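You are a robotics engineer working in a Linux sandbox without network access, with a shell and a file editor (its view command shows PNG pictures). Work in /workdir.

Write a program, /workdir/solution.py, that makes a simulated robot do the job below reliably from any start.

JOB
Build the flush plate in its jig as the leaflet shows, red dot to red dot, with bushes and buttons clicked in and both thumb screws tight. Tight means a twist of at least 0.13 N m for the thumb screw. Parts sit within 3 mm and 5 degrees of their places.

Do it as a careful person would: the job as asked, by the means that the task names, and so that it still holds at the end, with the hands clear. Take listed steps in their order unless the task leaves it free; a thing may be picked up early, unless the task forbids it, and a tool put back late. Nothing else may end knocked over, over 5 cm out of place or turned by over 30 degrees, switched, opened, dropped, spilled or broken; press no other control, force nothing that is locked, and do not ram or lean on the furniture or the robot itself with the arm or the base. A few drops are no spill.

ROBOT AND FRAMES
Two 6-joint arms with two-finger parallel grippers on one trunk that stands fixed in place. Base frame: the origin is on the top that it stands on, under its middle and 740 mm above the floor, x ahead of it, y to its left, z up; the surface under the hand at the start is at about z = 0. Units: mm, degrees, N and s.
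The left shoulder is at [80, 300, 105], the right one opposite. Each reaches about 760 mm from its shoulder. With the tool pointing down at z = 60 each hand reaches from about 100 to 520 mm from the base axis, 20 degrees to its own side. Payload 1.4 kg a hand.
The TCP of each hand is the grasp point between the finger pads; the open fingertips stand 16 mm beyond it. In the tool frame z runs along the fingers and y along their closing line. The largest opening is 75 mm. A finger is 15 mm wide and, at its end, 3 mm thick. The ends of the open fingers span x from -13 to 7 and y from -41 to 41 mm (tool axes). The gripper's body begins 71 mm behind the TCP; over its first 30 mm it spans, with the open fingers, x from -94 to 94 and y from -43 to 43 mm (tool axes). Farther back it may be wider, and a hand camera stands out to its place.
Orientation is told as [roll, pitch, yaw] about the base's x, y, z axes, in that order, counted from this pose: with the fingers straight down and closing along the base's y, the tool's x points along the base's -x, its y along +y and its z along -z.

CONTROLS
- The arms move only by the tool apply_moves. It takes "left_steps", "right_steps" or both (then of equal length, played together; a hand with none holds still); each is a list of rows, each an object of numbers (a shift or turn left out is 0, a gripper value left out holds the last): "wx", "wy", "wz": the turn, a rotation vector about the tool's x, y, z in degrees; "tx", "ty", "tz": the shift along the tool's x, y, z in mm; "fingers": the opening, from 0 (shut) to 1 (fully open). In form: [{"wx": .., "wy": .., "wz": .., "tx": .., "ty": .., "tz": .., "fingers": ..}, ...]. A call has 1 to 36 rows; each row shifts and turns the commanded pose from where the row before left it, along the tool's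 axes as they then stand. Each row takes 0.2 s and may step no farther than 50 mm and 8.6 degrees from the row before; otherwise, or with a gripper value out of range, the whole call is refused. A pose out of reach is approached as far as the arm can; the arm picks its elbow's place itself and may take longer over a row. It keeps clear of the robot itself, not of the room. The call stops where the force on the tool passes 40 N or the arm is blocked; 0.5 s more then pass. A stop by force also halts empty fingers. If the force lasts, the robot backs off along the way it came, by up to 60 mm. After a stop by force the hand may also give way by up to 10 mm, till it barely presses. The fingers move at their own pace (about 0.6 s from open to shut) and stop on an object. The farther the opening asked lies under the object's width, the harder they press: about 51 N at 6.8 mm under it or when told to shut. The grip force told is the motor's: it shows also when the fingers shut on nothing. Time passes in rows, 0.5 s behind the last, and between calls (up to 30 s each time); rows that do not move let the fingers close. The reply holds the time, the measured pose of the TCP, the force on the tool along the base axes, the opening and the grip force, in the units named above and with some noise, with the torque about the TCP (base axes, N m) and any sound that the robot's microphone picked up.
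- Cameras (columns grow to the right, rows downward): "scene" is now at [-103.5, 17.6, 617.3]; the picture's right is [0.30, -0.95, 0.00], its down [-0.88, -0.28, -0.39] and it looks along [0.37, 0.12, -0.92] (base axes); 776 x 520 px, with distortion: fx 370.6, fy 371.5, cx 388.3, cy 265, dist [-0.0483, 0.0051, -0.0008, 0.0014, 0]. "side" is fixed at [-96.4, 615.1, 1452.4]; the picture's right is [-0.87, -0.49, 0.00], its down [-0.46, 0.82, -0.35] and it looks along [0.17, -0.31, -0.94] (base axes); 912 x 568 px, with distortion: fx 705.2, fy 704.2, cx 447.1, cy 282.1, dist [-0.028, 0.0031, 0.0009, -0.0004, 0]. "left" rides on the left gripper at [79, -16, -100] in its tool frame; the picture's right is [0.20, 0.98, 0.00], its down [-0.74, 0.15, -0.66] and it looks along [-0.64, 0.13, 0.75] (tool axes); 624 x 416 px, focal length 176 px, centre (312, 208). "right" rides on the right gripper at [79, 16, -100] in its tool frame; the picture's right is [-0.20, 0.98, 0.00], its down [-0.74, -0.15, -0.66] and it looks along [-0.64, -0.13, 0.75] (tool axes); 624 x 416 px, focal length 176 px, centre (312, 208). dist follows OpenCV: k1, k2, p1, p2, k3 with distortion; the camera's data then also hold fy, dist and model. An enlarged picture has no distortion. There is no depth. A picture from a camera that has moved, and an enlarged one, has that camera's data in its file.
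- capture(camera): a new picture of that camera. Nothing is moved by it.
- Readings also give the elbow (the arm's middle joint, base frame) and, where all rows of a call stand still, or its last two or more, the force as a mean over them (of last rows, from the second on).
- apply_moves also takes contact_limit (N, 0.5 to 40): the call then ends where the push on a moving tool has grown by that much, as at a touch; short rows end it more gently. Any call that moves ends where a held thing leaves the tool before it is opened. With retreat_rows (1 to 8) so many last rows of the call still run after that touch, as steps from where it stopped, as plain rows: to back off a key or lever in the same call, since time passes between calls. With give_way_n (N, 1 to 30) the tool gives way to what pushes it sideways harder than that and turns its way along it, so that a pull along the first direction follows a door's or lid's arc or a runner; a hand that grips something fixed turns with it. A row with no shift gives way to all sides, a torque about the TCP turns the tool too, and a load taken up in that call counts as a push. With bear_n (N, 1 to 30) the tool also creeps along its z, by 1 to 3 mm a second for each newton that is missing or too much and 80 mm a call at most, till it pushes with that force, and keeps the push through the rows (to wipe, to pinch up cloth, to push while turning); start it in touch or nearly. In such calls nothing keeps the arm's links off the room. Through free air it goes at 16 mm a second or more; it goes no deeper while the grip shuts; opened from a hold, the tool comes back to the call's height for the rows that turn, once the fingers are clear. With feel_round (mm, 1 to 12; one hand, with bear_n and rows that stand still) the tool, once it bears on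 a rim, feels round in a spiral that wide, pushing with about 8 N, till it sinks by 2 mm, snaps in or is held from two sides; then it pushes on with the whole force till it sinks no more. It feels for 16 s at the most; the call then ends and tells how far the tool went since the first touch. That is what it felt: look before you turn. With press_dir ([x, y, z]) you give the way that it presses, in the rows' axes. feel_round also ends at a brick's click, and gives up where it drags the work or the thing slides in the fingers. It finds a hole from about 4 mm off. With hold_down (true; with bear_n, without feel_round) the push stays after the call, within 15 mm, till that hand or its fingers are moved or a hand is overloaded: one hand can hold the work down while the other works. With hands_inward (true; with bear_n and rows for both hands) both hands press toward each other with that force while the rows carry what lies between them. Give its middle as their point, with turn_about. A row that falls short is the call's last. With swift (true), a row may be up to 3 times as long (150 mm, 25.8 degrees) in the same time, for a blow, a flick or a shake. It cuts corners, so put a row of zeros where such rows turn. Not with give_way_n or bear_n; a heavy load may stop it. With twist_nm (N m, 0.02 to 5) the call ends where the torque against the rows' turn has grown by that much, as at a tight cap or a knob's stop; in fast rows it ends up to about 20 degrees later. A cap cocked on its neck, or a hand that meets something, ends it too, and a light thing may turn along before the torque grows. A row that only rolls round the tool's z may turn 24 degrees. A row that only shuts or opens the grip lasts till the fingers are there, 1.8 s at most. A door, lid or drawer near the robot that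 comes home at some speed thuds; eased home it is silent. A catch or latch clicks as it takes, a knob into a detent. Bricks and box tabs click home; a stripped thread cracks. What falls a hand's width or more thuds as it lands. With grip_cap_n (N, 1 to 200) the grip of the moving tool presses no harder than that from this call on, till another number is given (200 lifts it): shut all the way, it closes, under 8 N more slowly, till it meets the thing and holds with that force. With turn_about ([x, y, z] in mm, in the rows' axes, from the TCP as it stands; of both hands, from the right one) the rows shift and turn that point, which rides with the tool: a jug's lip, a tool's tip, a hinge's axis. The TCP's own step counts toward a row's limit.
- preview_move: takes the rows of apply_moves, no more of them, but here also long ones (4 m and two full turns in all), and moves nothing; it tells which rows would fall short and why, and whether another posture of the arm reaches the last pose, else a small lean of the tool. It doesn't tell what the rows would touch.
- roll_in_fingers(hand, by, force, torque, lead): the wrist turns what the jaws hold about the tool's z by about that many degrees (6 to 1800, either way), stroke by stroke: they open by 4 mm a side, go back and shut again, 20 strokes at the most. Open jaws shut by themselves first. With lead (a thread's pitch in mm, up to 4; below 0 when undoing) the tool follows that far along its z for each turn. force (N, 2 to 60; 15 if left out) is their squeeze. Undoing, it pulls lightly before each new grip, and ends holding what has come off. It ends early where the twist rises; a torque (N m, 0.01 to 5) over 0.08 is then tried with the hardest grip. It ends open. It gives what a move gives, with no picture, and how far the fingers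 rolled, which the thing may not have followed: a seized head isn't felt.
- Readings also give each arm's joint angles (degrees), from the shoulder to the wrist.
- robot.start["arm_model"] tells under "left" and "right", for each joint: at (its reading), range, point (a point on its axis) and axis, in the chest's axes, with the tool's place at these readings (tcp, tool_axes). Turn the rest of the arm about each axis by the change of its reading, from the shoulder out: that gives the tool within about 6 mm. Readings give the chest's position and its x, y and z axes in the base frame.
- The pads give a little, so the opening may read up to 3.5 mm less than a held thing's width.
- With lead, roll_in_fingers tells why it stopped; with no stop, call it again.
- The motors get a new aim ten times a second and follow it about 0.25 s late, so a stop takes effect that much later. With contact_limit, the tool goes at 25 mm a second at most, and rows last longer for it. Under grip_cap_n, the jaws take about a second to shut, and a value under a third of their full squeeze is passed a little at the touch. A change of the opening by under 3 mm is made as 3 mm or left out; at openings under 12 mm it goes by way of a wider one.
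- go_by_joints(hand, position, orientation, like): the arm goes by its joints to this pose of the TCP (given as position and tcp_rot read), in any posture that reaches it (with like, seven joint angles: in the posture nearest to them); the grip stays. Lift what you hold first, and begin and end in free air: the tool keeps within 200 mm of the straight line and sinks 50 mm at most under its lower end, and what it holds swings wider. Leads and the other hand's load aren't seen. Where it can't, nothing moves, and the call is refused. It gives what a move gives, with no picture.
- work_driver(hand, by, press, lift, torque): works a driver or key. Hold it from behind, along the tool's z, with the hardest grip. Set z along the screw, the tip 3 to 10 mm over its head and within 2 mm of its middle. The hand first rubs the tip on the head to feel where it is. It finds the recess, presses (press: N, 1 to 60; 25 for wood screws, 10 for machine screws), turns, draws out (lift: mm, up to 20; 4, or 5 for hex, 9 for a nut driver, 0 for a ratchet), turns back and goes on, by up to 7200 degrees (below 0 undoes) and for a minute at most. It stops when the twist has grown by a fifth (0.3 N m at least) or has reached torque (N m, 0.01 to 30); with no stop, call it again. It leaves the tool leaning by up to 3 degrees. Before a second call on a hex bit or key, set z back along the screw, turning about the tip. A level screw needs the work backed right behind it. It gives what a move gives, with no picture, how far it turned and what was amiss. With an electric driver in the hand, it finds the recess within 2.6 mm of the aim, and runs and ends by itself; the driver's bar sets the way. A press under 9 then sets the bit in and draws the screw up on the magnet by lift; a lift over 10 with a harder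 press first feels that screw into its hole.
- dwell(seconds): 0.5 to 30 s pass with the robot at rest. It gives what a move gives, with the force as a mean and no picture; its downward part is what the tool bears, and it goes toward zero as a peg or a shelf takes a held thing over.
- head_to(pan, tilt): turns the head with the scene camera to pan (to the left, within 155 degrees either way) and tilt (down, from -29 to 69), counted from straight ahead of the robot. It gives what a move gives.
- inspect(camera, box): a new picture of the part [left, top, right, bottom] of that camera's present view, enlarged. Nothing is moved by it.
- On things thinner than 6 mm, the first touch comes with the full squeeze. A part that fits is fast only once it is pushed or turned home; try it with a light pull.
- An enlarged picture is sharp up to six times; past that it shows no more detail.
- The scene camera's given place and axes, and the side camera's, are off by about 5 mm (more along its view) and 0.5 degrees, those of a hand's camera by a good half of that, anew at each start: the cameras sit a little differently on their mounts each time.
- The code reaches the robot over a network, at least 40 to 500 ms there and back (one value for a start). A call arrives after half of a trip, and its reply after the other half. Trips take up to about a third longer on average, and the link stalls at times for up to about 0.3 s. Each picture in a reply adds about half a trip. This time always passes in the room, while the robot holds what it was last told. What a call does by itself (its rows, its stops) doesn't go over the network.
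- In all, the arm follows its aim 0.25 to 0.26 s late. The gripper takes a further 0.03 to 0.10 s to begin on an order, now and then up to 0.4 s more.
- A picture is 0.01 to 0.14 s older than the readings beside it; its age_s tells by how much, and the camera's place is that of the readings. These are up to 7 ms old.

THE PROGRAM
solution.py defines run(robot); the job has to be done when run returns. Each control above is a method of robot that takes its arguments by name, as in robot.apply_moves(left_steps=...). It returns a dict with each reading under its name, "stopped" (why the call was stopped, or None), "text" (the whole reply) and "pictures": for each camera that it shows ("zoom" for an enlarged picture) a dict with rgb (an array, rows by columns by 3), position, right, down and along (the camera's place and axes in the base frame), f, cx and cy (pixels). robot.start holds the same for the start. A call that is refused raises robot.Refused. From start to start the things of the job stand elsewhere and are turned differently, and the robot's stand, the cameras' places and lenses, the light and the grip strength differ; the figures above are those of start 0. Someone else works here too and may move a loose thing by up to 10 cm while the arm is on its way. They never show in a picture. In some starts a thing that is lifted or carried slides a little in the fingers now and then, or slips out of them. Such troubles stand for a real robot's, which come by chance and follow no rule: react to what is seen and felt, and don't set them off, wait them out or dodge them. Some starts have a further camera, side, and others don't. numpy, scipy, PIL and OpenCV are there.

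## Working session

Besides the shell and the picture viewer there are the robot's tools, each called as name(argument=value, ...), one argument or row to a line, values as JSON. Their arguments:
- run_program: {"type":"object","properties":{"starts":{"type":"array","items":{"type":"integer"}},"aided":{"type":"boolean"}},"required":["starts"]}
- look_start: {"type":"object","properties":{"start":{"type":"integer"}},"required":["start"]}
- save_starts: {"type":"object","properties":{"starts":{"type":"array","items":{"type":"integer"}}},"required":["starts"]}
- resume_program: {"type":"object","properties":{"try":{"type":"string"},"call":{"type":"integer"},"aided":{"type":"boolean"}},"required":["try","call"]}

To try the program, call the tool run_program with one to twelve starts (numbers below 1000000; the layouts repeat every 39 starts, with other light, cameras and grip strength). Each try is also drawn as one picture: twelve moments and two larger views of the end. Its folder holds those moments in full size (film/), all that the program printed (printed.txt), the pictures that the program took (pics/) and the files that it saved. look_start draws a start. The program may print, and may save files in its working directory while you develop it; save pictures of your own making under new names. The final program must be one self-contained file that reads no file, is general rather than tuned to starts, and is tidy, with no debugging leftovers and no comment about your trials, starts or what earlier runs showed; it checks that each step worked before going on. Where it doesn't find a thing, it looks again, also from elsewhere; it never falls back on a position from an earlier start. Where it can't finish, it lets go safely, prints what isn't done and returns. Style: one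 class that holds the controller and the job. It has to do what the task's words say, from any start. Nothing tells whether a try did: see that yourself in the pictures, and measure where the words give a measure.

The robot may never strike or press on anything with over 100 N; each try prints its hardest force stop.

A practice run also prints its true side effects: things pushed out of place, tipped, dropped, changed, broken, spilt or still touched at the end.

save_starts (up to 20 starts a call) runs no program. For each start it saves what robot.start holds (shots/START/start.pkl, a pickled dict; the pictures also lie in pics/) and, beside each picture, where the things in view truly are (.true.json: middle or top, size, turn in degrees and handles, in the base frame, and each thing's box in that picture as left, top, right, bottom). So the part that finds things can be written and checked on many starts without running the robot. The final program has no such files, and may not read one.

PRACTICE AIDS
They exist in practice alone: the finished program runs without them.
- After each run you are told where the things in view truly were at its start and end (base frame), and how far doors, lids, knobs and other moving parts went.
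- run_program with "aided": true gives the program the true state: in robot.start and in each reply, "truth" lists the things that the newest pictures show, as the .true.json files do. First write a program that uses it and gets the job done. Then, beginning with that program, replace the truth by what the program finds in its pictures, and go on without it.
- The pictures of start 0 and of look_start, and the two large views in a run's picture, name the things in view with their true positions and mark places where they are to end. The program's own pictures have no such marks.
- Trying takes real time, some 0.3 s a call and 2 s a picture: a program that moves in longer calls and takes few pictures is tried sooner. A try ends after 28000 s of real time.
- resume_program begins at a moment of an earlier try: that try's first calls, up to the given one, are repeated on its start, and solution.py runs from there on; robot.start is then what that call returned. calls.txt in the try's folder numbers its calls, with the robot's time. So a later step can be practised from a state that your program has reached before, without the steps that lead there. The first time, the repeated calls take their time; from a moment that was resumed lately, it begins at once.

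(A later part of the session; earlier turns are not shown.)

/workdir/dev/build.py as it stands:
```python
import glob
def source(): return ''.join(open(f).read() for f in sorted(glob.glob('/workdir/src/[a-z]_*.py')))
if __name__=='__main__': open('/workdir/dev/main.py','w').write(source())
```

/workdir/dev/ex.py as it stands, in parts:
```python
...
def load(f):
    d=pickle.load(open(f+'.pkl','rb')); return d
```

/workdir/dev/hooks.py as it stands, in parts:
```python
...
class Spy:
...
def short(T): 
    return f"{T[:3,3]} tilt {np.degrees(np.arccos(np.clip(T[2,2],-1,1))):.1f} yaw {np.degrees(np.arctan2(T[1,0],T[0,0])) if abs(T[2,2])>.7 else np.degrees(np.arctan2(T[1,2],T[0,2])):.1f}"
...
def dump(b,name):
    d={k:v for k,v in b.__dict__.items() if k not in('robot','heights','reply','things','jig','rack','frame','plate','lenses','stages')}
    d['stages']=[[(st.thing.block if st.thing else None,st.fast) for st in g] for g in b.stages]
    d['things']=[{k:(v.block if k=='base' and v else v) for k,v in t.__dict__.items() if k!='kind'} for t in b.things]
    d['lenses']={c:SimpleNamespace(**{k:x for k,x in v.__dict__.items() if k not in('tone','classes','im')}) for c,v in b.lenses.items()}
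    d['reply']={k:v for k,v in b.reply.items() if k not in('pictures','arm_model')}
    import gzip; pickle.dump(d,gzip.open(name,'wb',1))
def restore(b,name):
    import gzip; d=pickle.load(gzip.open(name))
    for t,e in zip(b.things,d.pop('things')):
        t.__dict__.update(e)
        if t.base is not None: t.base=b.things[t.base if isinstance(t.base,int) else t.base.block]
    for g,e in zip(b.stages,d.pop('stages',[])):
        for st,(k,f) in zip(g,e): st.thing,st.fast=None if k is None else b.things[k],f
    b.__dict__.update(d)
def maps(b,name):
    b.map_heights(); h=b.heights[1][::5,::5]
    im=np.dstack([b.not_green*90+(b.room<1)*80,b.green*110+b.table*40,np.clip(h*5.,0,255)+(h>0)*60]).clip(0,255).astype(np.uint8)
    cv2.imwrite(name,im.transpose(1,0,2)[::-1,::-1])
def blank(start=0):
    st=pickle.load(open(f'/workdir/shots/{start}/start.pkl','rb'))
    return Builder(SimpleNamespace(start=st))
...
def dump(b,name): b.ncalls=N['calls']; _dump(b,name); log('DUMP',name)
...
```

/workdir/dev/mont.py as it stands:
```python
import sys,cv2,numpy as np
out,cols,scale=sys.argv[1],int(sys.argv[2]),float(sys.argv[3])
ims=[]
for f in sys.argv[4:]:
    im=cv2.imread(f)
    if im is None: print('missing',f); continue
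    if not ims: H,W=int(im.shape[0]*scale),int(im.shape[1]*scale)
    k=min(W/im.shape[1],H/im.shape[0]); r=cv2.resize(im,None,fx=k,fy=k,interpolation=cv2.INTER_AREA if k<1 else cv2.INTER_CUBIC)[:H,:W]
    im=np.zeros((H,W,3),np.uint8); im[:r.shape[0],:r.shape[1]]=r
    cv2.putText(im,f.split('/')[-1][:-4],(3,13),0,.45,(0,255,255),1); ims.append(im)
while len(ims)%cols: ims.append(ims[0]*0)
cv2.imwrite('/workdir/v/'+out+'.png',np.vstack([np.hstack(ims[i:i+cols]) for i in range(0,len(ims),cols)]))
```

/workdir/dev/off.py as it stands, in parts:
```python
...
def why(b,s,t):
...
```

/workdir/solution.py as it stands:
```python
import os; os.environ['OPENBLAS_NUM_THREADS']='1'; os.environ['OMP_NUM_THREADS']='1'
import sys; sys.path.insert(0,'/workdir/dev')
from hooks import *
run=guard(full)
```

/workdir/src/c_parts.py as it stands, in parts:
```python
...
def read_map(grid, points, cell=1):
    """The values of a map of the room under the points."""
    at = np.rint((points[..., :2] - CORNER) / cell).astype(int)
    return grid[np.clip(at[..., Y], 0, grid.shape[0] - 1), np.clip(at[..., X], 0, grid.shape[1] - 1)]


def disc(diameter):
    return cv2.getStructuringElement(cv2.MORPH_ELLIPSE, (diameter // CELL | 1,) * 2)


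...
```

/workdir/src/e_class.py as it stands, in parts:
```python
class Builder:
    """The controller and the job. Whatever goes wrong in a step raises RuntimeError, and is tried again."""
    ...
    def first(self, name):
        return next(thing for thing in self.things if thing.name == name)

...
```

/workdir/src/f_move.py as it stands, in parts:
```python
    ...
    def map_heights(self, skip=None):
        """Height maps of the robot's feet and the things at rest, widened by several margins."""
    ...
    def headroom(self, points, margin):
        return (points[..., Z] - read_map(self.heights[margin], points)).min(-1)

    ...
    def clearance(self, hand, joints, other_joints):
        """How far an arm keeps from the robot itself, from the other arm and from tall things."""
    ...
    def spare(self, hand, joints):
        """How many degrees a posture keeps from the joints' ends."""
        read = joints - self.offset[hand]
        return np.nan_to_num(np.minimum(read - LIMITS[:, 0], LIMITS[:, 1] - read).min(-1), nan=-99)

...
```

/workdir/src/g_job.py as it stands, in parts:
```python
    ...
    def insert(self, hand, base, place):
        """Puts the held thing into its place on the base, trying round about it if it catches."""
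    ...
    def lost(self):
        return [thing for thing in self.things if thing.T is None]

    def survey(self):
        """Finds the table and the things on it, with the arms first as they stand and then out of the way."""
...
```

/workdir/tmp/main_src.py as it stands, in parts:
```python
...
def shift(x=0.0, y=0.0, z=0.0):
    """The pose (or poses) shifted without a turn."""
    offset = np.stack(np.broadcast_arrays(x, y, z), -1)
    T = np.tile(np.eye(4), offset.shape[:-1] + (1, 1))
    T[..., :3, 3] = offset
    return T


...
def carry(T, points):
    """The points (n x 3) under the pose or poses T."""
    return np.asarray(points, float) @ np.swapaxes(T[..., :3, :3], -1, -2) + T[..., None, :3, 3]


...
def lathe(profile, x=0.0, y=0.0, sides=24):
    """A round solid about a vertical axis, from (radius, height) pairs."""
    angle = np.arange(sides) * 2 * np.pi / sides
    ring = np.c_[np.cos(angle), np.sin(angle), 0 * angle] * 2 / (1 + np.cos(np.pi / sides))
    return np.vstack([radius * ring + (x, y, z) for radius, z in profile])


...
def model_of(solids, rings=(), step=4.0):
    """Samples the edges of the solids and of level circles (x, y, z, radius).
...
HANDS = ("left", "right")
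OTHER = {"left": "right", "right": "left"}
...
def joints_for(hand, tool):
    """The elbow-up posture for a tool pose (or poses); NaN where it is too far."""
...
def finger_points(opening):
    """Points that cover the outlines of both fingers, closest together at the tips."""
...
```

```bash
cd /workdir; cat dev/off.py; cat dev/replay.py; cat dev/lay.py
```

```text
import sys; sys.path.insert(0,'/workdir/dev')
from hooks import *
from lay import things
NAMES={'back frame':'frame','face plate':'plate','blue push rod':'blue rod','green push rod':'green rod','guide bush':'bush','thumb screw':'screw'}
def true_pose(u):
    name=NAMES.get(u['name'],u['name']); k=KINDS[name]; yaw,tilt=u['yaw'],u['tilt']
    if 45<tilt<135: R=about(Z,yaw+(180 if name=='screw' else -90))@about(Y,tilt)
    else: R=about(Z,yaw)@about(Y,tilt if tilt>20 else 0)
    T=shift(*u['centre'])@R@shift(*-k.model.middle)
    low=carry(T,k.model.corners)[:,2].min()
    if abs(low)<2.5: T=shift(z=-low)@T
    return name,T
def scenario(s):
    b=blank(s); L=things(s)
    for u in L:
        if NAMES.get(u['name'],u['name']) not in KINDS: continue
        name,T=true_pose(u)
        if b.missing(name): b.assume(b.missing(name)[0],T,(1,)*6)
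    sp=[u for u in L if u['name']=='spring']; mid=np.mean([u['centre'] for u in sp],0)
    rack=shift(*mid[:2])@about(Z,sp[0]['yaw'])@shift(40,-24)
    view=b.lenses['scene']; view.eye=b.eye(view); b.chart(view)
    wood=coloured(view,'wood'); sc=lambda T:sample(wood,project(view,carry(T,level_grid(np.arange(-150,150,10),np.arange(-70,70,10),18).reshape(-1,3)))[None]).mean()
    jigs=[shift(x,y)@about(Z,-90) for x in(245,295) for y in range(-320,331,50)] if s%39!=22 else [shift(406,201)@about(Z,-135)]
    jigs=[T for T in jigs if norm(T[:2,3]-rack[:2,3])>270]
    b.assume(b.rack,rack,(1,)*6); b.assume(b.jig,max(jigs,key=sc),(1,)*6)
    b.green[:]=False; b.not_green[:]=False; b.chart(view)
    for h in HANDS: b.rest[h]=b.folded(h,65)
    return b
def why(b,s,t):
    b.map_heights(); k=t.kind; txt=''
    for h in HANDS:
        P=(t.T@k.spins[:,None]@k.grasps).reshape(-1,4,4); W=np.tile(k.widths,len(k.spins)); ok=(P[:,2,2]<-.5)&(np.abs(P[:,2,1])<.3); P,W=P[ok],W[ok]
        q=joints_for(h,P); sp=b.spare(h,q); ok=sp>2
        txt+=f' {h[0]} r={norm(b.middle(t)[:2]-BASE[h][:2]):.0f} spare {sp.max():.0f}'
        if ok.any():
            P,q,W=P[ok],q[ok],W[ok]; cl=b.clearance(h,q,b.rest[OTHER[h]]); ti=np.array([b.headroom(carry(p,finger_points(w+8)),1) for p,w in zip(P,W)]); ov=b.headroom(carry(P,b.bodies[h]),10)
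            txt+=f' n{len(P)} clear {cl.max():.0f} tight {ti.max():.1f} over {ov.max():.0f} all {((cl>5)&(ti>.8)&(ov>5)).sum()}'
    print('WHY',s,t.name,b.middle(t).round(),short(t.T)[short(t.T).index('tilt'):],'room',read_map(b.room,b.middle(t),CELL).round(),txt)
if __name__=='__main__':
    for s in map(int,sys.argv[1:]):
        b=scenario(s); out=[]
        for n,(name,base,place) in enumerate(STEPS):
            base=b.first(base); goal=base.T@place
            c=[t for t in b.known() if t.name==name and not t.built]
            if not c:
                out.append(name[:3]+'?'); continue
            w=name[:3]+':'
            for _ in range(4):
                for lee in(0,1):
                    p=min((b.plan(t,goal,lee) for t in c),key=lambda p:p.cost)
                    if p.cost<np.inf: break
                t=p.thing
                if p.cost==np.inf: w+='FAIL'; why(b,s,t); break
                w+=f"{p.hand[0]}{p.cost:.0f}"+'*'*lee
                if p.stop is None: break
                t.T=p.stop
            out.append(w); t.T=goal; t.built=True
        print(s,b.jig.T[:2,3].round(),' '.join(out),flush=True)
import sys; sys.path.insert(0,'/workdir/dev')
from hooks import *
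import glob
def records(run):
    F=open(f'/workdir/runs/{run}/rec.pkl','rb'); out=[]
    while True:
        try: e=pickle.load(F)
        except Exception: return out
        if e[0]!='follow': out.append(e)
def pictures(run,first):
    """call number -> (reply, picture, camera)"""
    R=records(run); files=sorted(glob.glob(f'/workdir/runs/{run}/pics/*.png'),key=lambda f:int(f.split('/')[-1].split('_')[0])); js=[json.load(open(f[:-4]+'.json')) for f in files]
    out={}; reply=None; k=0
    for n,(name,kw,r) in enumerate(R,first+1):
        if 'left_position' in r and name not in('capture','inspect'): reply=r
        if name in('capture','inspect'):
            p=list(r['pictures'].values())[0]
            for j in range(k,len(js)):
                if abs(js[j]['f']-p['f'])<.2 and abs(js[j]['cx']-p['cx'])<.2 and norm(np.array(js[j]['position'])-p['position'])<.11 and norm(np.array(js[j]['along'])-p['along'])<2e-3:
                    out[n]=(reply,files[j],kw['camera'],p); k=j+1; break
    return out
def view_at(b,P,n):
    reply,f,cam,p=P[n]; b.reply=reply; p=dict(p); p['rgb']=cv2.imread(f)[:,:,::-1].copy()
    v=M.view_of(p,cam,b.casts[cam]); v.n=n
    for h in HANDS: b.forget_slack(h)
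    v.eye=b.eye(v); return v
import json,glob,numpy as np
def things(s):
    out=[]
    for f in sorted(glob.glob(f'/workdir/shots/{s%39}/pics/*.true.json')):
        for t in json.load(open(f))['things']:
            if not any(t['name']==u['name'] and t['centre']==u['centre'] for u in out): out.append(t)
    return out
if __name__=='__main__':
    from collections import Counter
    print(Counter(t['name'] for s in range(39) for t in things(s)))
    for s in range(39):
        L=things(s)
        print(s,len(L),' '.join(f"{t['name'][:5]}({t['centre'][0]:.0f},{t['centre'][1]:.0f},{t['yaw']:.0f})" for t in L if t['name'][:4] in('back','face','asse','jig','part','leaf','inst') or 'jig' in t['name']))
```

```bash
cd /workdir; awk '{n=substr($0,2,4)+0} n>=718 && n<=790' runs/038_start4/log.txt | grep -E "button|plate" | cut -c1-190 | head -40
```

```text
[ 719 1107.5] see l plate  OK sup 0.99 seen 1.00 chi 13.2 d [ 0.2 -0.3 -0.   0.   0.1  0.3] [300.1 274.2  33.4] tilt 0.2 yaw -90.9
[ 720 1107.5] see l large button  OK sup 0.96 seen 1.00 chi 16.4 d [-1.6  0.5 -2.7  0.1  0.  -0.4] [443.7 305.6  -0.6] tilt 0.4 yaw 170.2
[ 722 1109.5] see l large button  OK sup 0.96 seen 1.00 chi 1.5 d [-0.2  0.7 -0.5 -0.1  0.2 -0.2] [443.6 305.5  -0.7] tilt 0.4 yaw 170.2
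[ 727 1115.4] see l large button held OK sup 0.84 seen 0.88 chi 1.1 d [-0.2 -0.3  0.3 -0.5  0.6  0.1] [442.6 304.3  31.1] tilt 0.3 yaw 170.1
[ 729 1119.6] see l plate  OK sup 0.90 seen 0.42 chi 1.5 d [ 0.  -0.3  0.   0.1  0.1  0. ] [300.1 274.2  33.6] tilt 0.2 yaw -90.8
[ 730 1119.6] see l plate  OK sup 0.89 seen 0.43 chi 0.4 d [-0.1 -0.   0.1  0.1  0.   0.1] [300.1 274.2  33.6] tilt 0.2 yaw -90.8
[ 730 1119.6] see l large button held OK sup 0.82 seen 0.88 chi 1.2 d [ 0.1  0.1  0.2  0.3 -0.4 -0.1] [302.5 317.2  74.2] tilt 0.5 yaw -91.7
[ 730 1119.6] TRUTH large button l est-true [ 1.4  1.  -1.5] deep 1.6 side 1.6 tilt 1  0.5 
[ 732 1121.4] see l plate  OK sup 0.91 seen 0.47 chi 0.3 d [ 0.4 -0.1 -0.3 -0.  -0.  -0.1] [300.1 274.2  33.6] tilt 0.2 yaw -90.8
[ 732 1121.4] see l large button held OK sup 0.72 seen 0.88 chi 1.1 d [ 0.1 -0.1 -0.1  0.1 -0.  -0. ] [300.8 317.6  52.4] tilt 0.3 yaw -90.8
[ 732 1121.4] TRUTH large button l est-true [ 0.7  0.4 -2.2] deep 1.8 side 1.5 tilt 0  0.3 
[ 735 1124.6] SINK large button True from [-0.2 -0.3  9. ] to [ 0.4 -0.1  2.4] early 2.0
[ 739 1127.9] see l plate  OK sup 0.89 seen 0.52 chi 2.1 d [ 1.1 -0.1 -0.1 -0.  -0.  -0. ] [300.  273.9  33.6] tilt 0.2 yaw -90.8
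[ 740 1127.9] see l large button  OK sup 0.66 seen 1.00 chi 1.5 d [-1.5  0.2 -1.3  0.2 -0.5 -0. ] [300.8 318.1  39.3] tilt 0.7 yaw -90.9
[ 740 1127.9] DONE fit large button False [-1.2  0.2 -1.2] tilt 0.6 yaw -0.1
[ 740 1127.9] STEP fit small button
[ 740 1127.9] PLAN small button [414.1  30.3  -0.1] tilt 1.5 yaw 148.3 left cost 3.7 rise 6 w 59 q [-37.  30.  89.  39.   1.   5.] tilt 22 
[ 742 1132.6] see l plate  NO sup 0.00 seen 0.00 chi 0.0 d [0. 0. 0. 0. 0. 0.] [300.  273.9  33.6] tilt 0.2 yaw -90.8
[ 743 1132.6] see l small button  OK sup 0.89 seen 1.00 chi 18.2 d [-1.5 -0.2 -1.2 -0.6  0.7 -0.6] [414.3  30.5  -0.3] tilt 1.3 yaw 148.2
[ 745 1134.5] see l small button  OK sup 0.88 seen 1.00 chi 6.1 d [-0.8 -0.7  0.1 -0.4  0.5 -0. ] [414.1  30.6  -0.3] tilt 1.3 yaw 148.2
[ 749 1139.5] see l small button held OK sup 0.85 seen 0.85 chi 0.6 d [-0.1 -0.2  0.3 -0.2  0.4  0.1] [413.   31.   14.1] tilt 0.8 yaw 148.2
[ 751 1142.9] see l plate  OK sup 0.91 seen 0.31 chi 0.8 d [-0.3 -0.1  0.1 -0.  -0.   0.1] [299.9 274.1  33.6] tilt 0.2 yaw -90.8
[ 752 1142.9] see l plate  OK sup 0.87 seen 0.31 chi 0.4 d [-0.1 -0.  -0.1  0.  -0.1  0.1] [299.9 274.2  33.6] tilt 0.2 yaw -90.8
[ 752 1142.9] see l small button held OK sup 0.85 seen 0.87 chi 0.9 d [ 0.1  0.1  0.1 -0.1 -0.4 -0. ] [300.  212.5  74.8] tilt 1.2 yaw 88.1
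[ 752 1142.9] TRUTH small button l est-true [-1.  -2.8 -0.8] deep 2.6 side 1.5 tilt 1  1.2 
[ 754 1144.8] see l plate  OK sup 0.89 seen 0.30 chi 0.7 d [-0.1 -0.5 -0.4 -0.2  0.1 -0.1] [299.9 274.1  33.6] tilt 0.2 yaw -90.8
[ 754 1144.8] see l small button held OK sup 0.78 seen 0.87 chi 0.9 d [ 0.2 -0.   0.1  0.1 -0.  -0. ] [299.9 214.5  54.5] tilt 0.4 yaw 89.5
[ 754 1144.8] TRUTH small button l est-true [-0.9 -2.6 -1.2] deep 2.7 side 1.3 tilt 0  0.4 
[ 757 1151.1] SINK small button True from [-0.6  0.7  8.4] to [-0.4  0.   2.2] early 4.5
[ 761 1154.9] see l plate  OK sup 0.92 seen 0.42 chi 2.2 d [-0.7 -0.3  0.  -0.   0.1 -0.1] [299.6 274.4  33.6] tilt 0.2 yaw -90.9
[ 762 1154.9] see l small button  OK sup 0.65 seen 0.81 chi 0.7 d [ 0.2 -0.4 -1.  -1.2  0.8  0.1] [298.5 214.2  40. ] tilt 1.4 yaw -90.8
[ 762 1154.9] DONE fit small button False [ 0.2 -0.2 -0.8] tilt 1.4 yaw 0.1
[ 762 1154.9] STEP click large button
[ 764 1157.0] see l plate  OK sup 0.87 seen 0.48 chi 2.2 d [-0.5 -0.3 -0.   0.1 -0.  -0. ] [299.6 274.8  33.6] tilt 0.2 yaw -90.9
[ 765 1157.0] see l large button  OK sup 0.78 seen 1.00 chi 0.8 d [-0.3 -0.   0.4  1.5  2.  -0.1] [300.1 318.1  40.8] tilt 2.3 yaw -90.9
[ 774 1166.0] see l plate  OK sup 0.92 seen 0.49 chi 0.5 d [-0.1 -0.1 -0.   0.1  0.  -0. ] [299.5 274.9  33.6] tilt 0.2 yaw -90.9
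[ 775 1166.0] see l large button  OK sup 0.78 seen 1.00 chi 1.2 d [-0.4 -0.3 -0.6  2.5  1.3  0. ] [300.  318.2  39.9] tilt 2.8 yaw -90.8
[ 775 1166.0] DONE click large button True [-0.3 -0.2 -0.6] tilt 2.8 yaw 0.0
[ 775 1166.0] STEP click small button
[ 777 1169.1] see l plate  OK sup 0.89 seen 0.63 chi 1.6 d [-0.1  0.3 -0.2  0.   0.   0. ] [299.6 274.9  33.6] tilt 0.2 yaw -90.8
```

```bash
cd /workdir; cat > tmp/d1.py <<'E'
import sys; sys.path.insert(0,'/workdir/dev')
from hooks import *
from off import why
b=blank(3); restore(b,'/workdir/runs/038_start3/crash.pkl')
t=b.first('small button'); why(b,3,t); st=b.stages[7][1]; goal=st.base.T@st.place; print(short(goal), short(b.first('large button').T), short(b.plate.T))
b.map_heights(t); k=t.kind
for h in HANDS:
  for early in (0,1,2,4):
    P=(shift(z=early)@goal@k.spins[:,None]@k.grasps).reshape(-1,4,4); q=joints_for(h,P); sp=b.spare(h,q); ok=sp>2; P,q=P[ok],q[ok]
    if not len(P): continue
    cl=b.clearance(h,q,b.rest[OTHER[h]]); ti=b.headroom(carry(P,finger_points(66)),1); ov=b.headroom(carry(P,b.bodies[h]),10)
    print(h,early,len(P),cl.max(),ti.max(),ov.max(),((cl>5)&(ti>.8)&(ov>5)).sum())
E
cd tmp; python3 d1.py
```

```text
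WHY 3 small button [502. 122.   7.] tilt 0.2 yaw 175.0 room 75.0  l r=477 spare 65 n24 clear 36 tight 9.0 over 74 all 0 r r=612 spare -8
[299.2 118.5  40.9] tilt 0.3 yaw -90.3 [299.2 220.6  41.4] tilt 1.3 yaw -90.3 [299.5 178.5  33.7] tilt 0.3 yaw -90.3
left 0 59 142.88593243490473 2.7529942065228212 80.06912713084867 18
left 1 58 142.8941354276812 3.7529942065228212 81.06912713084867 34
left 2 56 142.9032647335296 4.752994206522821 82.06912713084867 41
left 4 56 142.92415884800695 6.752994206522821 84.06912713084867 44
right 0 20 182.82494139961733 2.016639546195897 73.94924313617128 6
right 1 20 182.64598274131566 3.016639546195897 74.94924313617128 15
right 2 20 182.47055864466097 4.016639546195897 75.94924313617128 18
right 4 20 182.13033933111637 6.016639546195897 77.94924313617128 20
```

```bash
cd /workdir/tmp; cat >> d1.py <<'E'
maps(b,'/workdir/v/m.png')
E
python3 d1.py >/dev/null; cd ..; ls runs/038_start3/pics | head -12; python3 dev/mont.py a 2 0.8 $(ls runs/038_start3/pics/*scene.png | sed -n '4p;5p') v/m.png $(ls shots/3/pics/*side.png 2>/dev/null)
```

```text
000_left.json
000_left.png
000_right.json
000_right.png
000_scene.json
000_scene.png
000_side.json
000_side.png
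002_scene.json
002_scene.png
003_zoom.json
003_zoom.png
```

View /workdir/v/a.png

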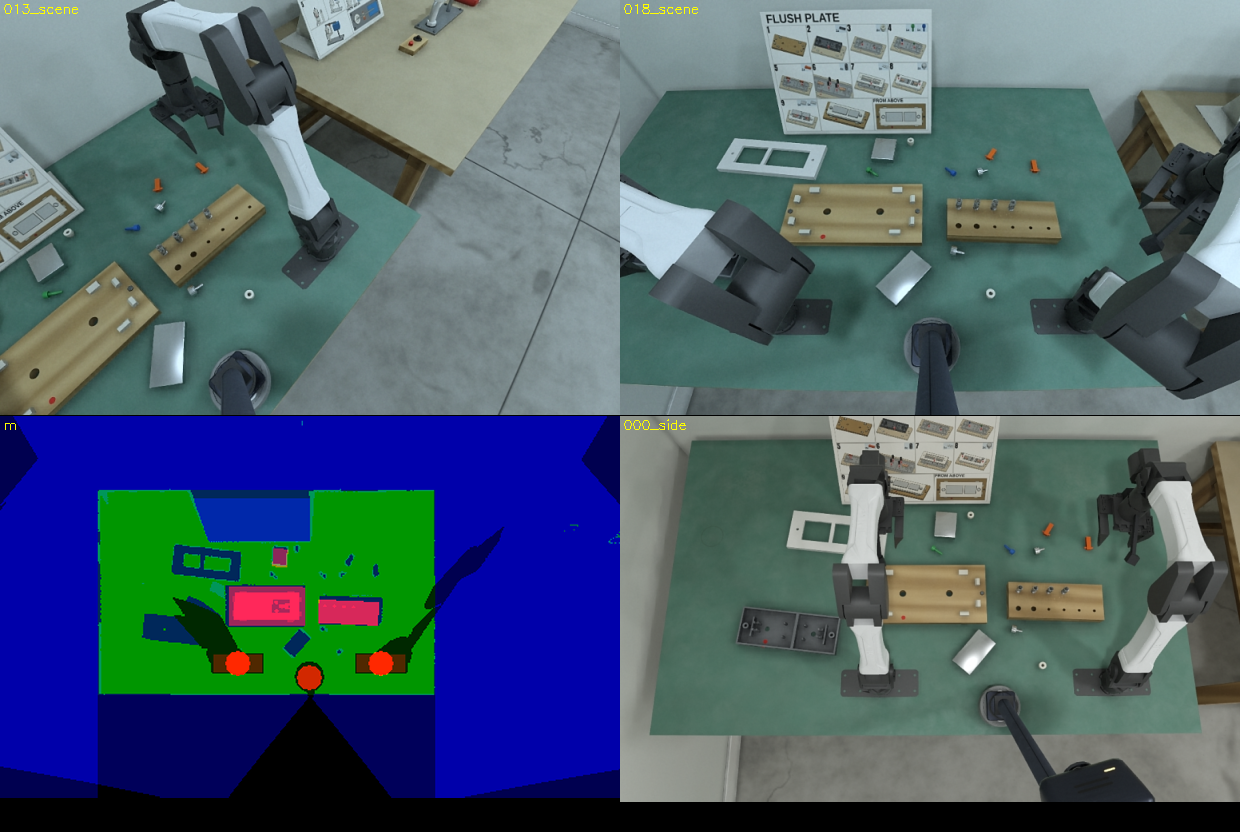

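```bash
cd /workdir/tmp; cat > d2.py <<'E'
import json,numpy as np,cv2
d=json.load(open('/workdir/runs/038_start3/pics/018_scene.json'))
K=np.array([[d['f'],0,d['cx']],[0,d.get('fy',d['f']),d['cy']],[0,0,1]]); R=np.c_[d['right'],d['down'],d['along']]; c=np.array(d['position'])
def ray(u): return R@np.r_[cv2.undistortPoints(np.array([[u]],float),K,np.array(d['dist']))[0,0],1]
B=[c+ray(u)*(-c[2]/ray(u)[2]) for u in((205,167.5),(389,167.5))]; print(B); e=B[1]-B[0]; e/=np.linalg.norm(e)
r=ray((176,16)); t=(B[0]-c)@e/(r@e); T=c+t*r; print(T,np.degrees(np.arctan2(T[0]-B[0][0],T[2])))
E
python3 d2.py; cd ..; python3 dev/mont.py a 5 0.33 $(for s in 0 1 2 4 5 6 8 11 13 16 19 21 22 24 25 26 27 29 32 36; do ls shots/$s/pics/*scene.png; done)
```

```text
[array([570.81003145, 426.37237982,   0.        ]), array([567.10593037,  -1.54654827,   0.        ])]
[725.87657494 425.03011119 261.19480101] 30.696824297462353
```

View /workdir/v/a.png

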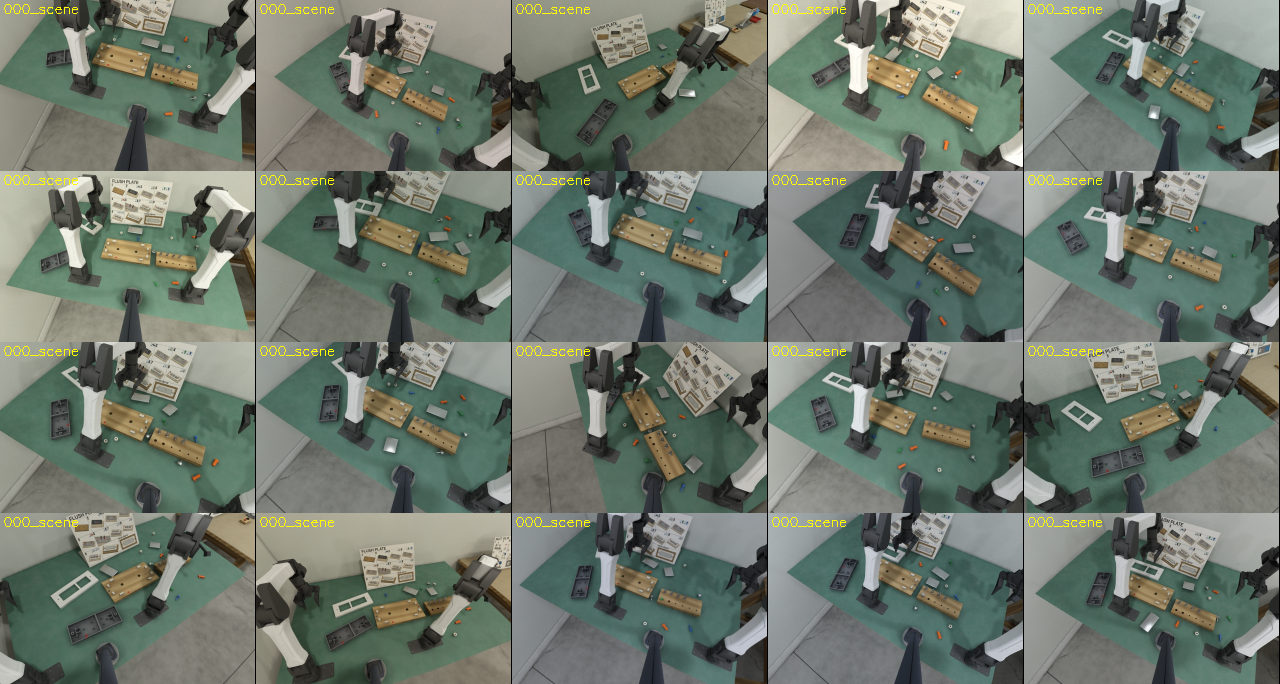

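```bash
cd /workdir; python3 dev/mont.py a 2 1 runs/038_start4/o/0722.jpg runs/038_start4/o/0732.jpg runs/038_start4/o/0754.jpg runs/038_start4/o/0775.jpg
```

```text
(no output)
```

View /workdir/v/a.png

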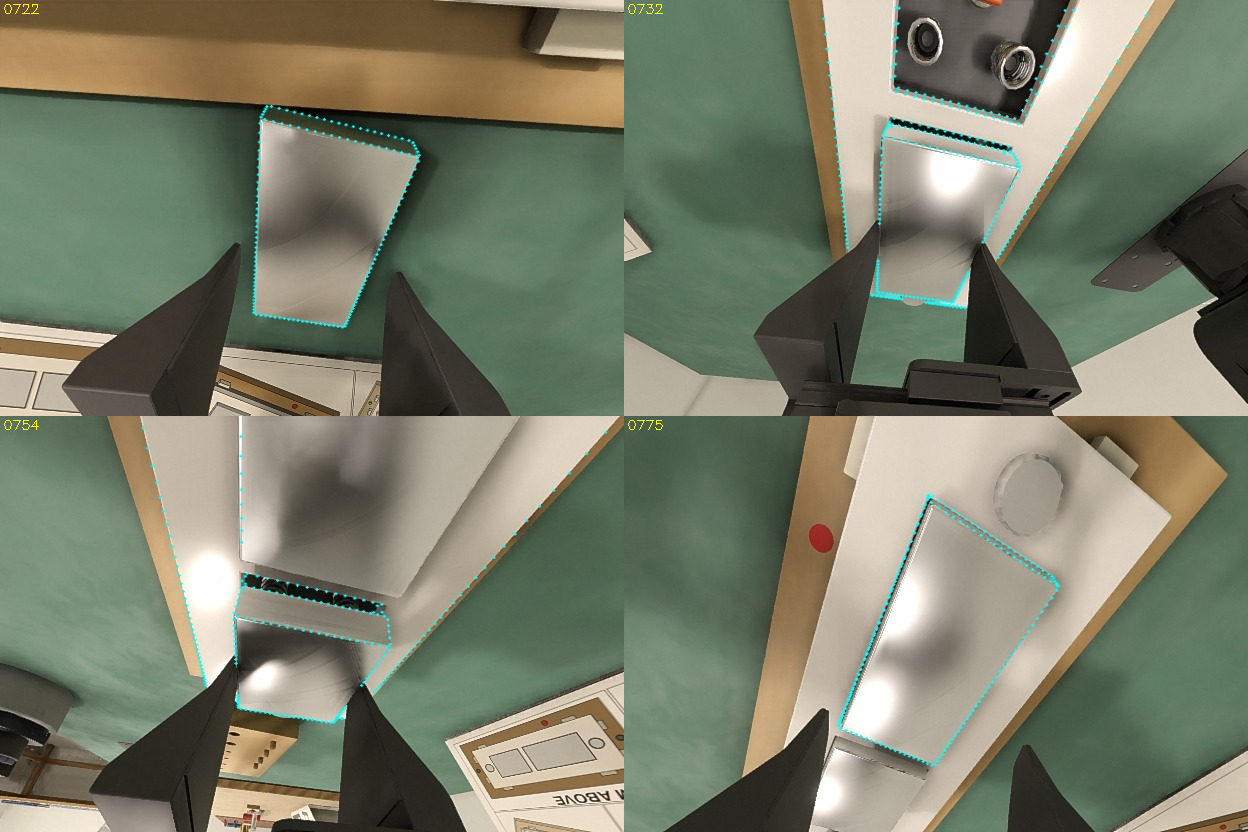

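```bash
cd /workdir; rm -rf tmp/src_bak2; cp -r src tmp/src_bak2; cat > dev/ed.py <<'E'
import glob
def sub(old,new,count=1):
    hits=[f for f in sorted(glob.glob('/workdir/src/*.py')) if old in open(f).read()]
    assert len(hits)==1,(hits,old[:80])
    s=open(hits[0]).read(); assert s.count(old)==count,(s.count(old),old[:80])
    open(hits[0],'w').write(s.replace(old,new))
E
cat > tmp/e1.py <<'E'
import sys; sys.path.insert(0,'/workdir/dev')
from ed import sub
# leaflet lean
sub("self.table = self.room = self.heights = None","self.table = self.walls = self.room = self.ahead = self.heights = None")
sub('''        free = (free | self.table) & ~(tall & cv2.erode(self.table, disc(70)))
        self.room = CELL * cv2.distanceTransform(free, cv2.DIST_L2, 5)
''','''        free |= self.table
        self.walls, self.room = (CELL * cv2.distanceTransform(mask, cv2.DIST_L2, 5)
                                 for mask in (free, free & ~(tall & cv2.erode(self.table, disc(70)))))
        across = min(corners[1] - corners[0], corners[2] - corners[1], key=norm)
        self.ahead = np.r_[across, 0] / norm(across) * np.sign(across[X])
''')
sub('"""Maps the table, and the distance from walls and from tall things such as the leaflet."""','"""Maps the table, the distance from the walls, and the room left by these and by the leaflet."""')
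sub('''        beside = np.minimum(apart, read_map(self.room, centres, CELL) - 4) - radii
''','''        room = read_map(self.room, centres - LEAFLET_LEAN * centres[..., Z:] * self.ahead, CELL)
        beside = np.minimum(apart, np.minimum(room, read_map(self.walls, centres, CELL)) - 4) - radii
''')
sub("DETOUR = 2.5\n","DETOUR = 2.5\nLEAFLET_LEAN = 0.42\n")
sub("at = np.rint((points[..., :2] - CORNER) / cell).astype(int)","at = np.rint(np.nan_to_num(points[..., :2] - CORNER) / cell).astype(int)")
# model sizes
sub("model_of([box(-half, half, -29.5, 29.5, 0, 16)], step=3)","model_of([box(-half, half, -29.1, 29.1, 0.2, 15.7)], step=3)")
sub('(("large", 54.5), ("small", 37.5))','(("large", 54.1), ("small", 37.1))')
sub("box(-33.2, 4.8, -6, 6, -4.5, 4.5)","box(-33, 4.6, -5.8, 5.8, -4.35, 4.3)")
sub("lathe([(7, 0), (7, 9)])","lathe([(6.92, 0.1), (6.92, 8.85)])")
sub("lathe([(9, 0), (9, 10)])","lathe([(8.92, 0.1), (8.92, 9.85)])")
sub("lathe([(11, 0), (11, 10.4), (10.6, 11.3), (9.8, 12)])","lathe([(11.1, 0), (11.1, 10.4), (10.7, 11.3), (9.9, 12)])")
E
python3 tmp/e1.py; grep -n "preview" -r dev/*.py tmp/*.py | head -5; cd tmp; time python3 ../dev/off.py $(seq 0 38) > off1.txt 2>&1; cat off1.txt | cut -c1-230
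```

```text
0 [295. 180.] fra:l5 bus:l0 bus:r1 blu:r8l3 gre:r2 roc:r6l1 roc:l12l1 spr:l0 spr:l1 spr:l1 spr:r1 pla:l5 scr:r5 scr:r7l2 lar:l2 sma:r2
1 [295. 280.] fra:l2 bus:l0 bus:l2 blu:r8l4 gre:r8r5 roc:r4l1 roc:l10l1 spr:l0 spr:l0 spr:l0 spr:l1 pla:l5 scr:r6l2 scr:r6r2 lar:l1 sma:l2
2 [ 295. -320.] fra:r2 bus:r6 bus? blu:r8r4 gre:r11r3 roc:r1 roc:r3 spr:r0 spr:r0 spr:r0 spr:r0 pla:r6 scr:r6 scr:r8r4 lar:r1 sma:r7r1
3 [295. 180.] fra:l2 bus:l1 bus:l2 blu:r8r4 gre:l5 roc:r5l1 roc:r3 spr:l1 spr:l1 spr:r1 spr:r1 pla:l5 scr:l5 scr:l6l3 lar:l1 sma:l2
4 [295. 280.] fra:l2 bus:l0 bus:l2 blu:r11l5 gre:l7l4 roc:l4 roc:r5 spr:l0 spr:l0 spr:l1 spr:l1 pla:l5 scr:r7l2 scr:l11r2 lar:l1 sma:l1
5 [245. 280.] fra:l2 bus:l0 bus:l1 blu:l7l6 gre:r10r5 roc:l1 roc:r11l2 spr:l0 spr:l0 spr:l0 spr:l0 pla:l3 scr:l6l2 scr:r5r4 lar:l1 sma:l3
6 [295.  80.] fra:l5 bus:l0 bus:r1 blu:l8l3 gre:r6r4 roc:r3 roc:r11*l1 spr:r1 spr:r1 spr:r0 spr:r0 pla:l2 scr:r6l3 scr:r13r2 lar:l2 sma:r1
7 [245. 280.] fra:l2 bus:l0 bus:l2 blu:l8l6 gre:r6 roc:l2 roc:r6l1 spr:l0 spr:l0 spr:l0 spr:l0 pla:l3 scr:l5 scr:l5 lar:l1 sma:l1
WHY 8 blue rod [283.   0.   6.] tilt 81.0 yaw 126.0 room 276.0  l r=374 spare 55 n246 clear 161 tight -5.3 over 43 all 0 r r=374 spare 51 n555 clear 194 tight -9.2 over 41 all 0
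8 [295. 180.] fra:l2 bus:l0 bus:l1 blu:FAIL gre:r7r5 roc:r6l1 roc:r5 spr:l0 spr:l1 spr:l1 spr:r1 pla:l2 scr:r7l3 scr:r9r4 lar:l2 sma:r2
WHY 9 green rod [ 39. -77.   6.] tilt 81.0 yaw 76.0 room 441.0  l r=378 spare 59 n247 clear 2 tight 4.9 over 69 all 0 r r=224 spare 42 n253 clear 3 tight 4.2 over 70 all 0
9 [245. 180.] fra:l2 bus:l1 bus:l4 blu:r7 gre:FAIL roc:r6l1 roc:r13*r2 spr:l0 spr:l1 spr:r1 spr:r1 pla:l5 scr:r7l4 scr:r6 lar:l1 sma:r2
10 [295. 230.] fra:l2 bus:l1 bus:l2 blu:r11r5 gre:l6l4 roc:l2 roc:l2 spr:l0 spr:l0 spr:l0 spr:l1 pla:l2 scr:l7l3 scr:r7l4 lar:l1 sma:r3
11 [295. 180.] fra:l2 bus:l1 bus:r2 blu:r11r3 gre:l8l4 roc:l3 roc:r5l1 spr:l0 spr:l1 spr:l1 spr:r1 pla:l3 scr:r6l4 scr:r7r4 lar:l2 sma:l1
12 [295. 180.] fra:l2 bus:l1 bus:l1 blu:r5 gre:r9r3 roc:l2 roc:r7l2 spr:l0 spr:l1 spr:l1 spr:r1 pla:l2 scr:r6l4 scr:r5 lar:r4l1 sma:r2
13 [295. 230.] fra:l3 bus:l0 bus:l4 blu:l7l4 gre:l6 roc:l2 roc:l4 spr:l0 spr:l0 spr:l0 spr:l1 pla:l9 scr:l7l3 scr:l12l3 lar:l2 sma:l1
14 [295. 280.] fra:l5 bus:l0 bus:l1 blu:l6l4 gre:r6 roc:r4l1 roc:l6 spr:l0 spr:l0 spr:l0 spr:l1 pla:l2 scr:l6l4 scr:l8l4 lar:r4l1 sma:l1
WHY 15 small button [409.  75.   8.] tilt 0.0 yaw 91.0 room 94.0  l r=415 spare 48 n56 clear 46 tight -8.2 over 63 all 0 r r=512 spare 52 n20 clear 46 tight -9.0 over 62 all 0
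15 [295. 180.] fra:l2 bus:l1 bus:r1 blu:l5 gre:r6r3 roc:l2 roc:r6 spr:l0 spr:l1 spr:l1 spr:r1 pla:l5 scr:l4 scr:r6r4 lar:l3 sma:FAIL
WHY 16 blue rod [623. -20.   5.] tilt 80.0 yaw 171.0 room 80.0  l r=648 spare 52 n50 clear 16 tight 3.7 over 26 all 0 r r=629 spare 53 n55 clear 16 tight 3.7 over 27 all 0
16 [295. 230.] fra:l2 bus:l0 bus:r5l1 blu:FAIL gre:r7r5 roc:l3 roc:l5 spr:l0 spr:l0 spr:l0 spr:l1 pla:l5 scr:l6l3 scr:r8l3 lar:l1 sma:l2
17 [295.  80.] fra:l5 bus:l0 bus:r1 blu:r6 gre:r7r4 roc:r3 roc:r1 spr:r1 spr:r1 spr:r0 spr:r1 pla:l2 scr:r6l3 scr:r7r4 lar:r2 sma:r1
18 [295. 230.] fra:l2 bus:l1 bus:l1 blu:l7l4 gre:r7 roc:l2 roc:l5 spr:l0 spr:l0 spr:l0 spr:l1 pla:l5 scr:r7l3 scr:l8l3 lar:l1 sma:r2
WHY 19 bush [137. 278.   9.] tilt 0.0 yaw -60.0 room 421.0  l r=80 spare 23 n988 clear 21 tight 12.5 over 13 all 3 r r=583 spare 63 n108 clear 7 tight 11.3 over -8 all 0
WHY 19 screw [261. 100.  11.] tilt 90.0 yaw 55.0 room 305.0  l r=284 spare 45 n445 clear 155 tight -40.4 over 43 all 0 r r=448 spare 66 n122 clear 146 tight -39.8 over 45 all 0
19 [295. 230.] fra:l2 bus:l1 bus:FAIL blu:r7l4 gre:l6 roc:r4l1 roc:r4 spr:l0 spr:l0 spr:l0 spr:l1 pla:l9l1 scr:l6 scr:FAIL lar:l1 sma:l2
20 [295. 180.] fra:l2 bus:l0 bus:r2 blu:r8r5 gre:r6 roc:l3 roc:r5l1 spr:l0 spr:l1 spr:r1 spr:r1 pla:l3 scr:r6l2 scr:r4 lar:l1 sma:r3
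21 [295. 280.] fra:l2 bus:l0 bus:l1 blu:l6l4 gre:r8r5 roc:l3 roc:r4 spr:l0 spr:l0 spr:l0 spr:l1 pla:l3 scr:l6 scr:r8l3 lar:l1 sma:l1
WHY 22 plate [714. 393.   7.] tilt 0.0 yaw -117.0 room 236.0  l r=661 spare -4 r r=953 spare -99
22 [406. 201.] fra:l2 bus:l1 bus:l1 blu:r19l8 gre:l10l5 roc:l1 roc:l4 spr:l0 spr:l0 spr:l0 spr:l0 pla:FAIL scr:l6l2 scr:l19l12l4 lar:l5 sma:l2
23 [295. 180.] fra:l2 bus:l1 bus:r1 blu:r5 gre:r6 roc:r5 roc:r5 spr:l0 spr:l1 spr:l1 spr:l1 pla:l5 scr:r6l4 scr:r6r2 lar:l2 sma:r2
WHY 24 blue rod [136. 281.   6.] tilt 81.0 yaw -96.0 room 420.0  l r=78 spare 25 n582 clear -11 tight 4.7 over 51 all 0 r r=586 spare 67 n99 clear -14 tight 3.4 over 8 all 0
24 [295. 280.] fra:l2 bus:l1 bus:l1 blu:FAIL gre:l6l4 roc:l1 roc:l9l2 spr:l0 spr:l0 spr:l1 spr:l1 pla:l6 scr:r6l4 scr:r7r4 lar:l1 sma:r6
25 [ 295. -220.] fra:r2 bus:r1 bus:r1 blu:r7r4 gre:r9r3 roc:r1 roc:r8r1 spr:r0 spr:r0 spr:r0 spr:r0 pla:l5r1 scr:r6r2 scr:r20r14r5 lar:r1 sma:r1
WHY 26 bush [ 593. -742.    9.] tilt 0.0 yaw 60.0 room 132.0  l r=1170 spare -99 r r=692 spare 3 n1 clear 57 tight 9.1 over -27 all 0
WHY 26 small button [ 476. -659.    8.] tilt 0.0 yaw 46.0 room 131.0  l r=1045 spare -99 r r=549 spare -99
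26 [ 295. -320.] fra:r2 bus:r1 bus:FAIL blu:r4 gre:r5 roc:r2 roc:r3 spr:r0 spr:r0 spr:r0 spr:r0 pla:r2 scr:r4 scr:r9r2 lar:r1 sma:FAIL
27 [ 295. -220.] fra:r2 bus:r0 bus:r1 blu:r8r3 gre:r6r3 roc:r1 roc:r3 spr:r0 spr:r0 spr:r0 spr:r0 pla:r6 scr:r1 scr:r5 lar:r2 sma:r1
28 [295. 280.] fra:l2 bus:l1 bus:l1 blu:l7l4 gre:l8l4 roc:l1 roc:l3 spr:l0 spr:l0 spr:l0 spr:l1 pla:l4 scr:l4 scr:r7r4 lar:l1 sma:r3
WHY 29 screw [226. 103.  11.] tilt 90.0 yaw 15.0 room 335.0  l r=258 spare 42 n423 clear 144 tight -10.4 over 58 all 0 r r=436 spare 63 n239 clear 141 tight -11.6 over 60 all 0
29 [295. 230.] fra:l2 bus:l1 bus:l5 blu:r9r5 gre:l1 roc:l2 roc:l8l1 spr:l0 spr:l0 spr:l0 spr:l1 pla:l9 scr:l6 scr:FAIL lar:l2 sma:l2
30 [245. 330.] fra:l2 bus:l1 bus:r3l1 blu:l6l5 gre:r10r6 roc:l2 roc:r7l1 spr:l0 spr:l0 spr:l0 spr:l0 pla:l6 scr:l6l2 scr:l10l2 lar:l1 sma:l2
WHY 31 bush [127. 266.   9.] tilt 0.0 yaw 66.0 room 525.0  l r=75 spare 22 n963 clear 18 tight 12.5 over 12 all 1 r r=570 spare 66 n162 clear 3 tight 11.1 over 6 all 0
31 [295. 280.] fra:l2 bus:l2 bus:FAIL blu:l8l3 gre:r8l5 roc:r4l1 roc:r5 spr:l0 spr:l0 spr:l0 spr:l1 pla:l5 scr:r7l2 scr:r7l2 lar:l1 sma:l2
32 [295. 280.] fra:l5 bus:l1 bus:l2 blu:l5 gre:r24r6l5 roc:l1 roc:l2 spr:l0 spr:l0 spr:l0 spr:l1 pla:l4 scr:l1 scr:l6l4 lar:l2 sma:l1
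33 [295. 230.] fra:l2 bus:l1 bus:l1 blu:l7l4 gre:l4 roc:l1 roc:l6 spr:l0 spr:l0 spr:l0 spr:l1 pla:l5 scr:r6l2 scr:l8l3 lar:l1 sma:r2
34 [295. 180.] fra:l2 bus:l1 bus:r1 blu:l5 gre:l19*l5 roc:r5l1 roc:r3 spr:l0 spr:l1 spr:r1 spr:r1 pla:l3 scr:l6l3 scr:r6r4 lar:l1 sma:l1
35 [245. 130.] fra:l7l3 bus:l1 bus:r1 blu:l18*l6 gre:r7r4 roc:r3 roc:r5 spr:r1 spr:r1 spr:r0 spr:r1 pla:l2 scr:l7l2 scr:r19r13r2 lar:l2 sma:r2
WHY 36 screw [ 255. -231.   11.] tilt 90.0 yaw 4.0 room 245.0  l r=566 spare 32 n111 clear 47 tight -8.6 over 45 all 0 r r=207 spare 40 n171 clear 93 tight 2.5 over 64 all 0
36 [245. 230.] fra:l2 bus:l1 bus:r1 blu:r14* gre:r6 roc:l2 roc:r2 spr:l0 spr:l0 spr:l1 spr:l1 pla:l2 scr:l4 scr:FAIL lar:l1 sma:l1
WHY 37 green rod [297. 157.   6.] tilt 81.0 yaw -149.0 room 310.0  l r=277 spare 46 n602 clear 165 tight -21.4 over 52 all 0 r r=515 spare 70 n153 clear 116 tight -21.4 over 30 all 0
37 [245. 280.] fra:l2 bus:l0 bus:l1 blu:l8l6 gre:FAIL roc:l2 roc:l8l1 spr:l0 spr:l0 spr:l0 spr:l0 pla:l6 scr:l7 scr:r6r4 lar:l1 sma:l1
38 [295. 180.] fra:l2 bus:l0 bus:r1 blu:r8l4 gre:l7l4 roc:l3 roc:r2 spr:l1 spr:l1 spr:r1 spr:r1 pla:l2 scr:l6l4 scr:r14l2 lar:l1 sma:r2
real	4m49.394s
user	4m48.038s
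sys	0m1.464s
```

```bash
cd /workdir; cat >> dev/hooks.py <<'E'
NAMES={'back frame':'frame','face plate':'plate','blue push rod':'blue rod','green push rod':'green rod','guide bush':'bush','thumb screw':'screw'}
def survey_only(robot):
    b=Builder(Spy(robot)); b.survey(); dump(b,'survey.pkl'); print('lost',[t.name for t in b.lost()])
E
cp dev/head.txt solution.py; echo "run=guard(survey_only)" >> solution.py
```

```text
(no output)
```

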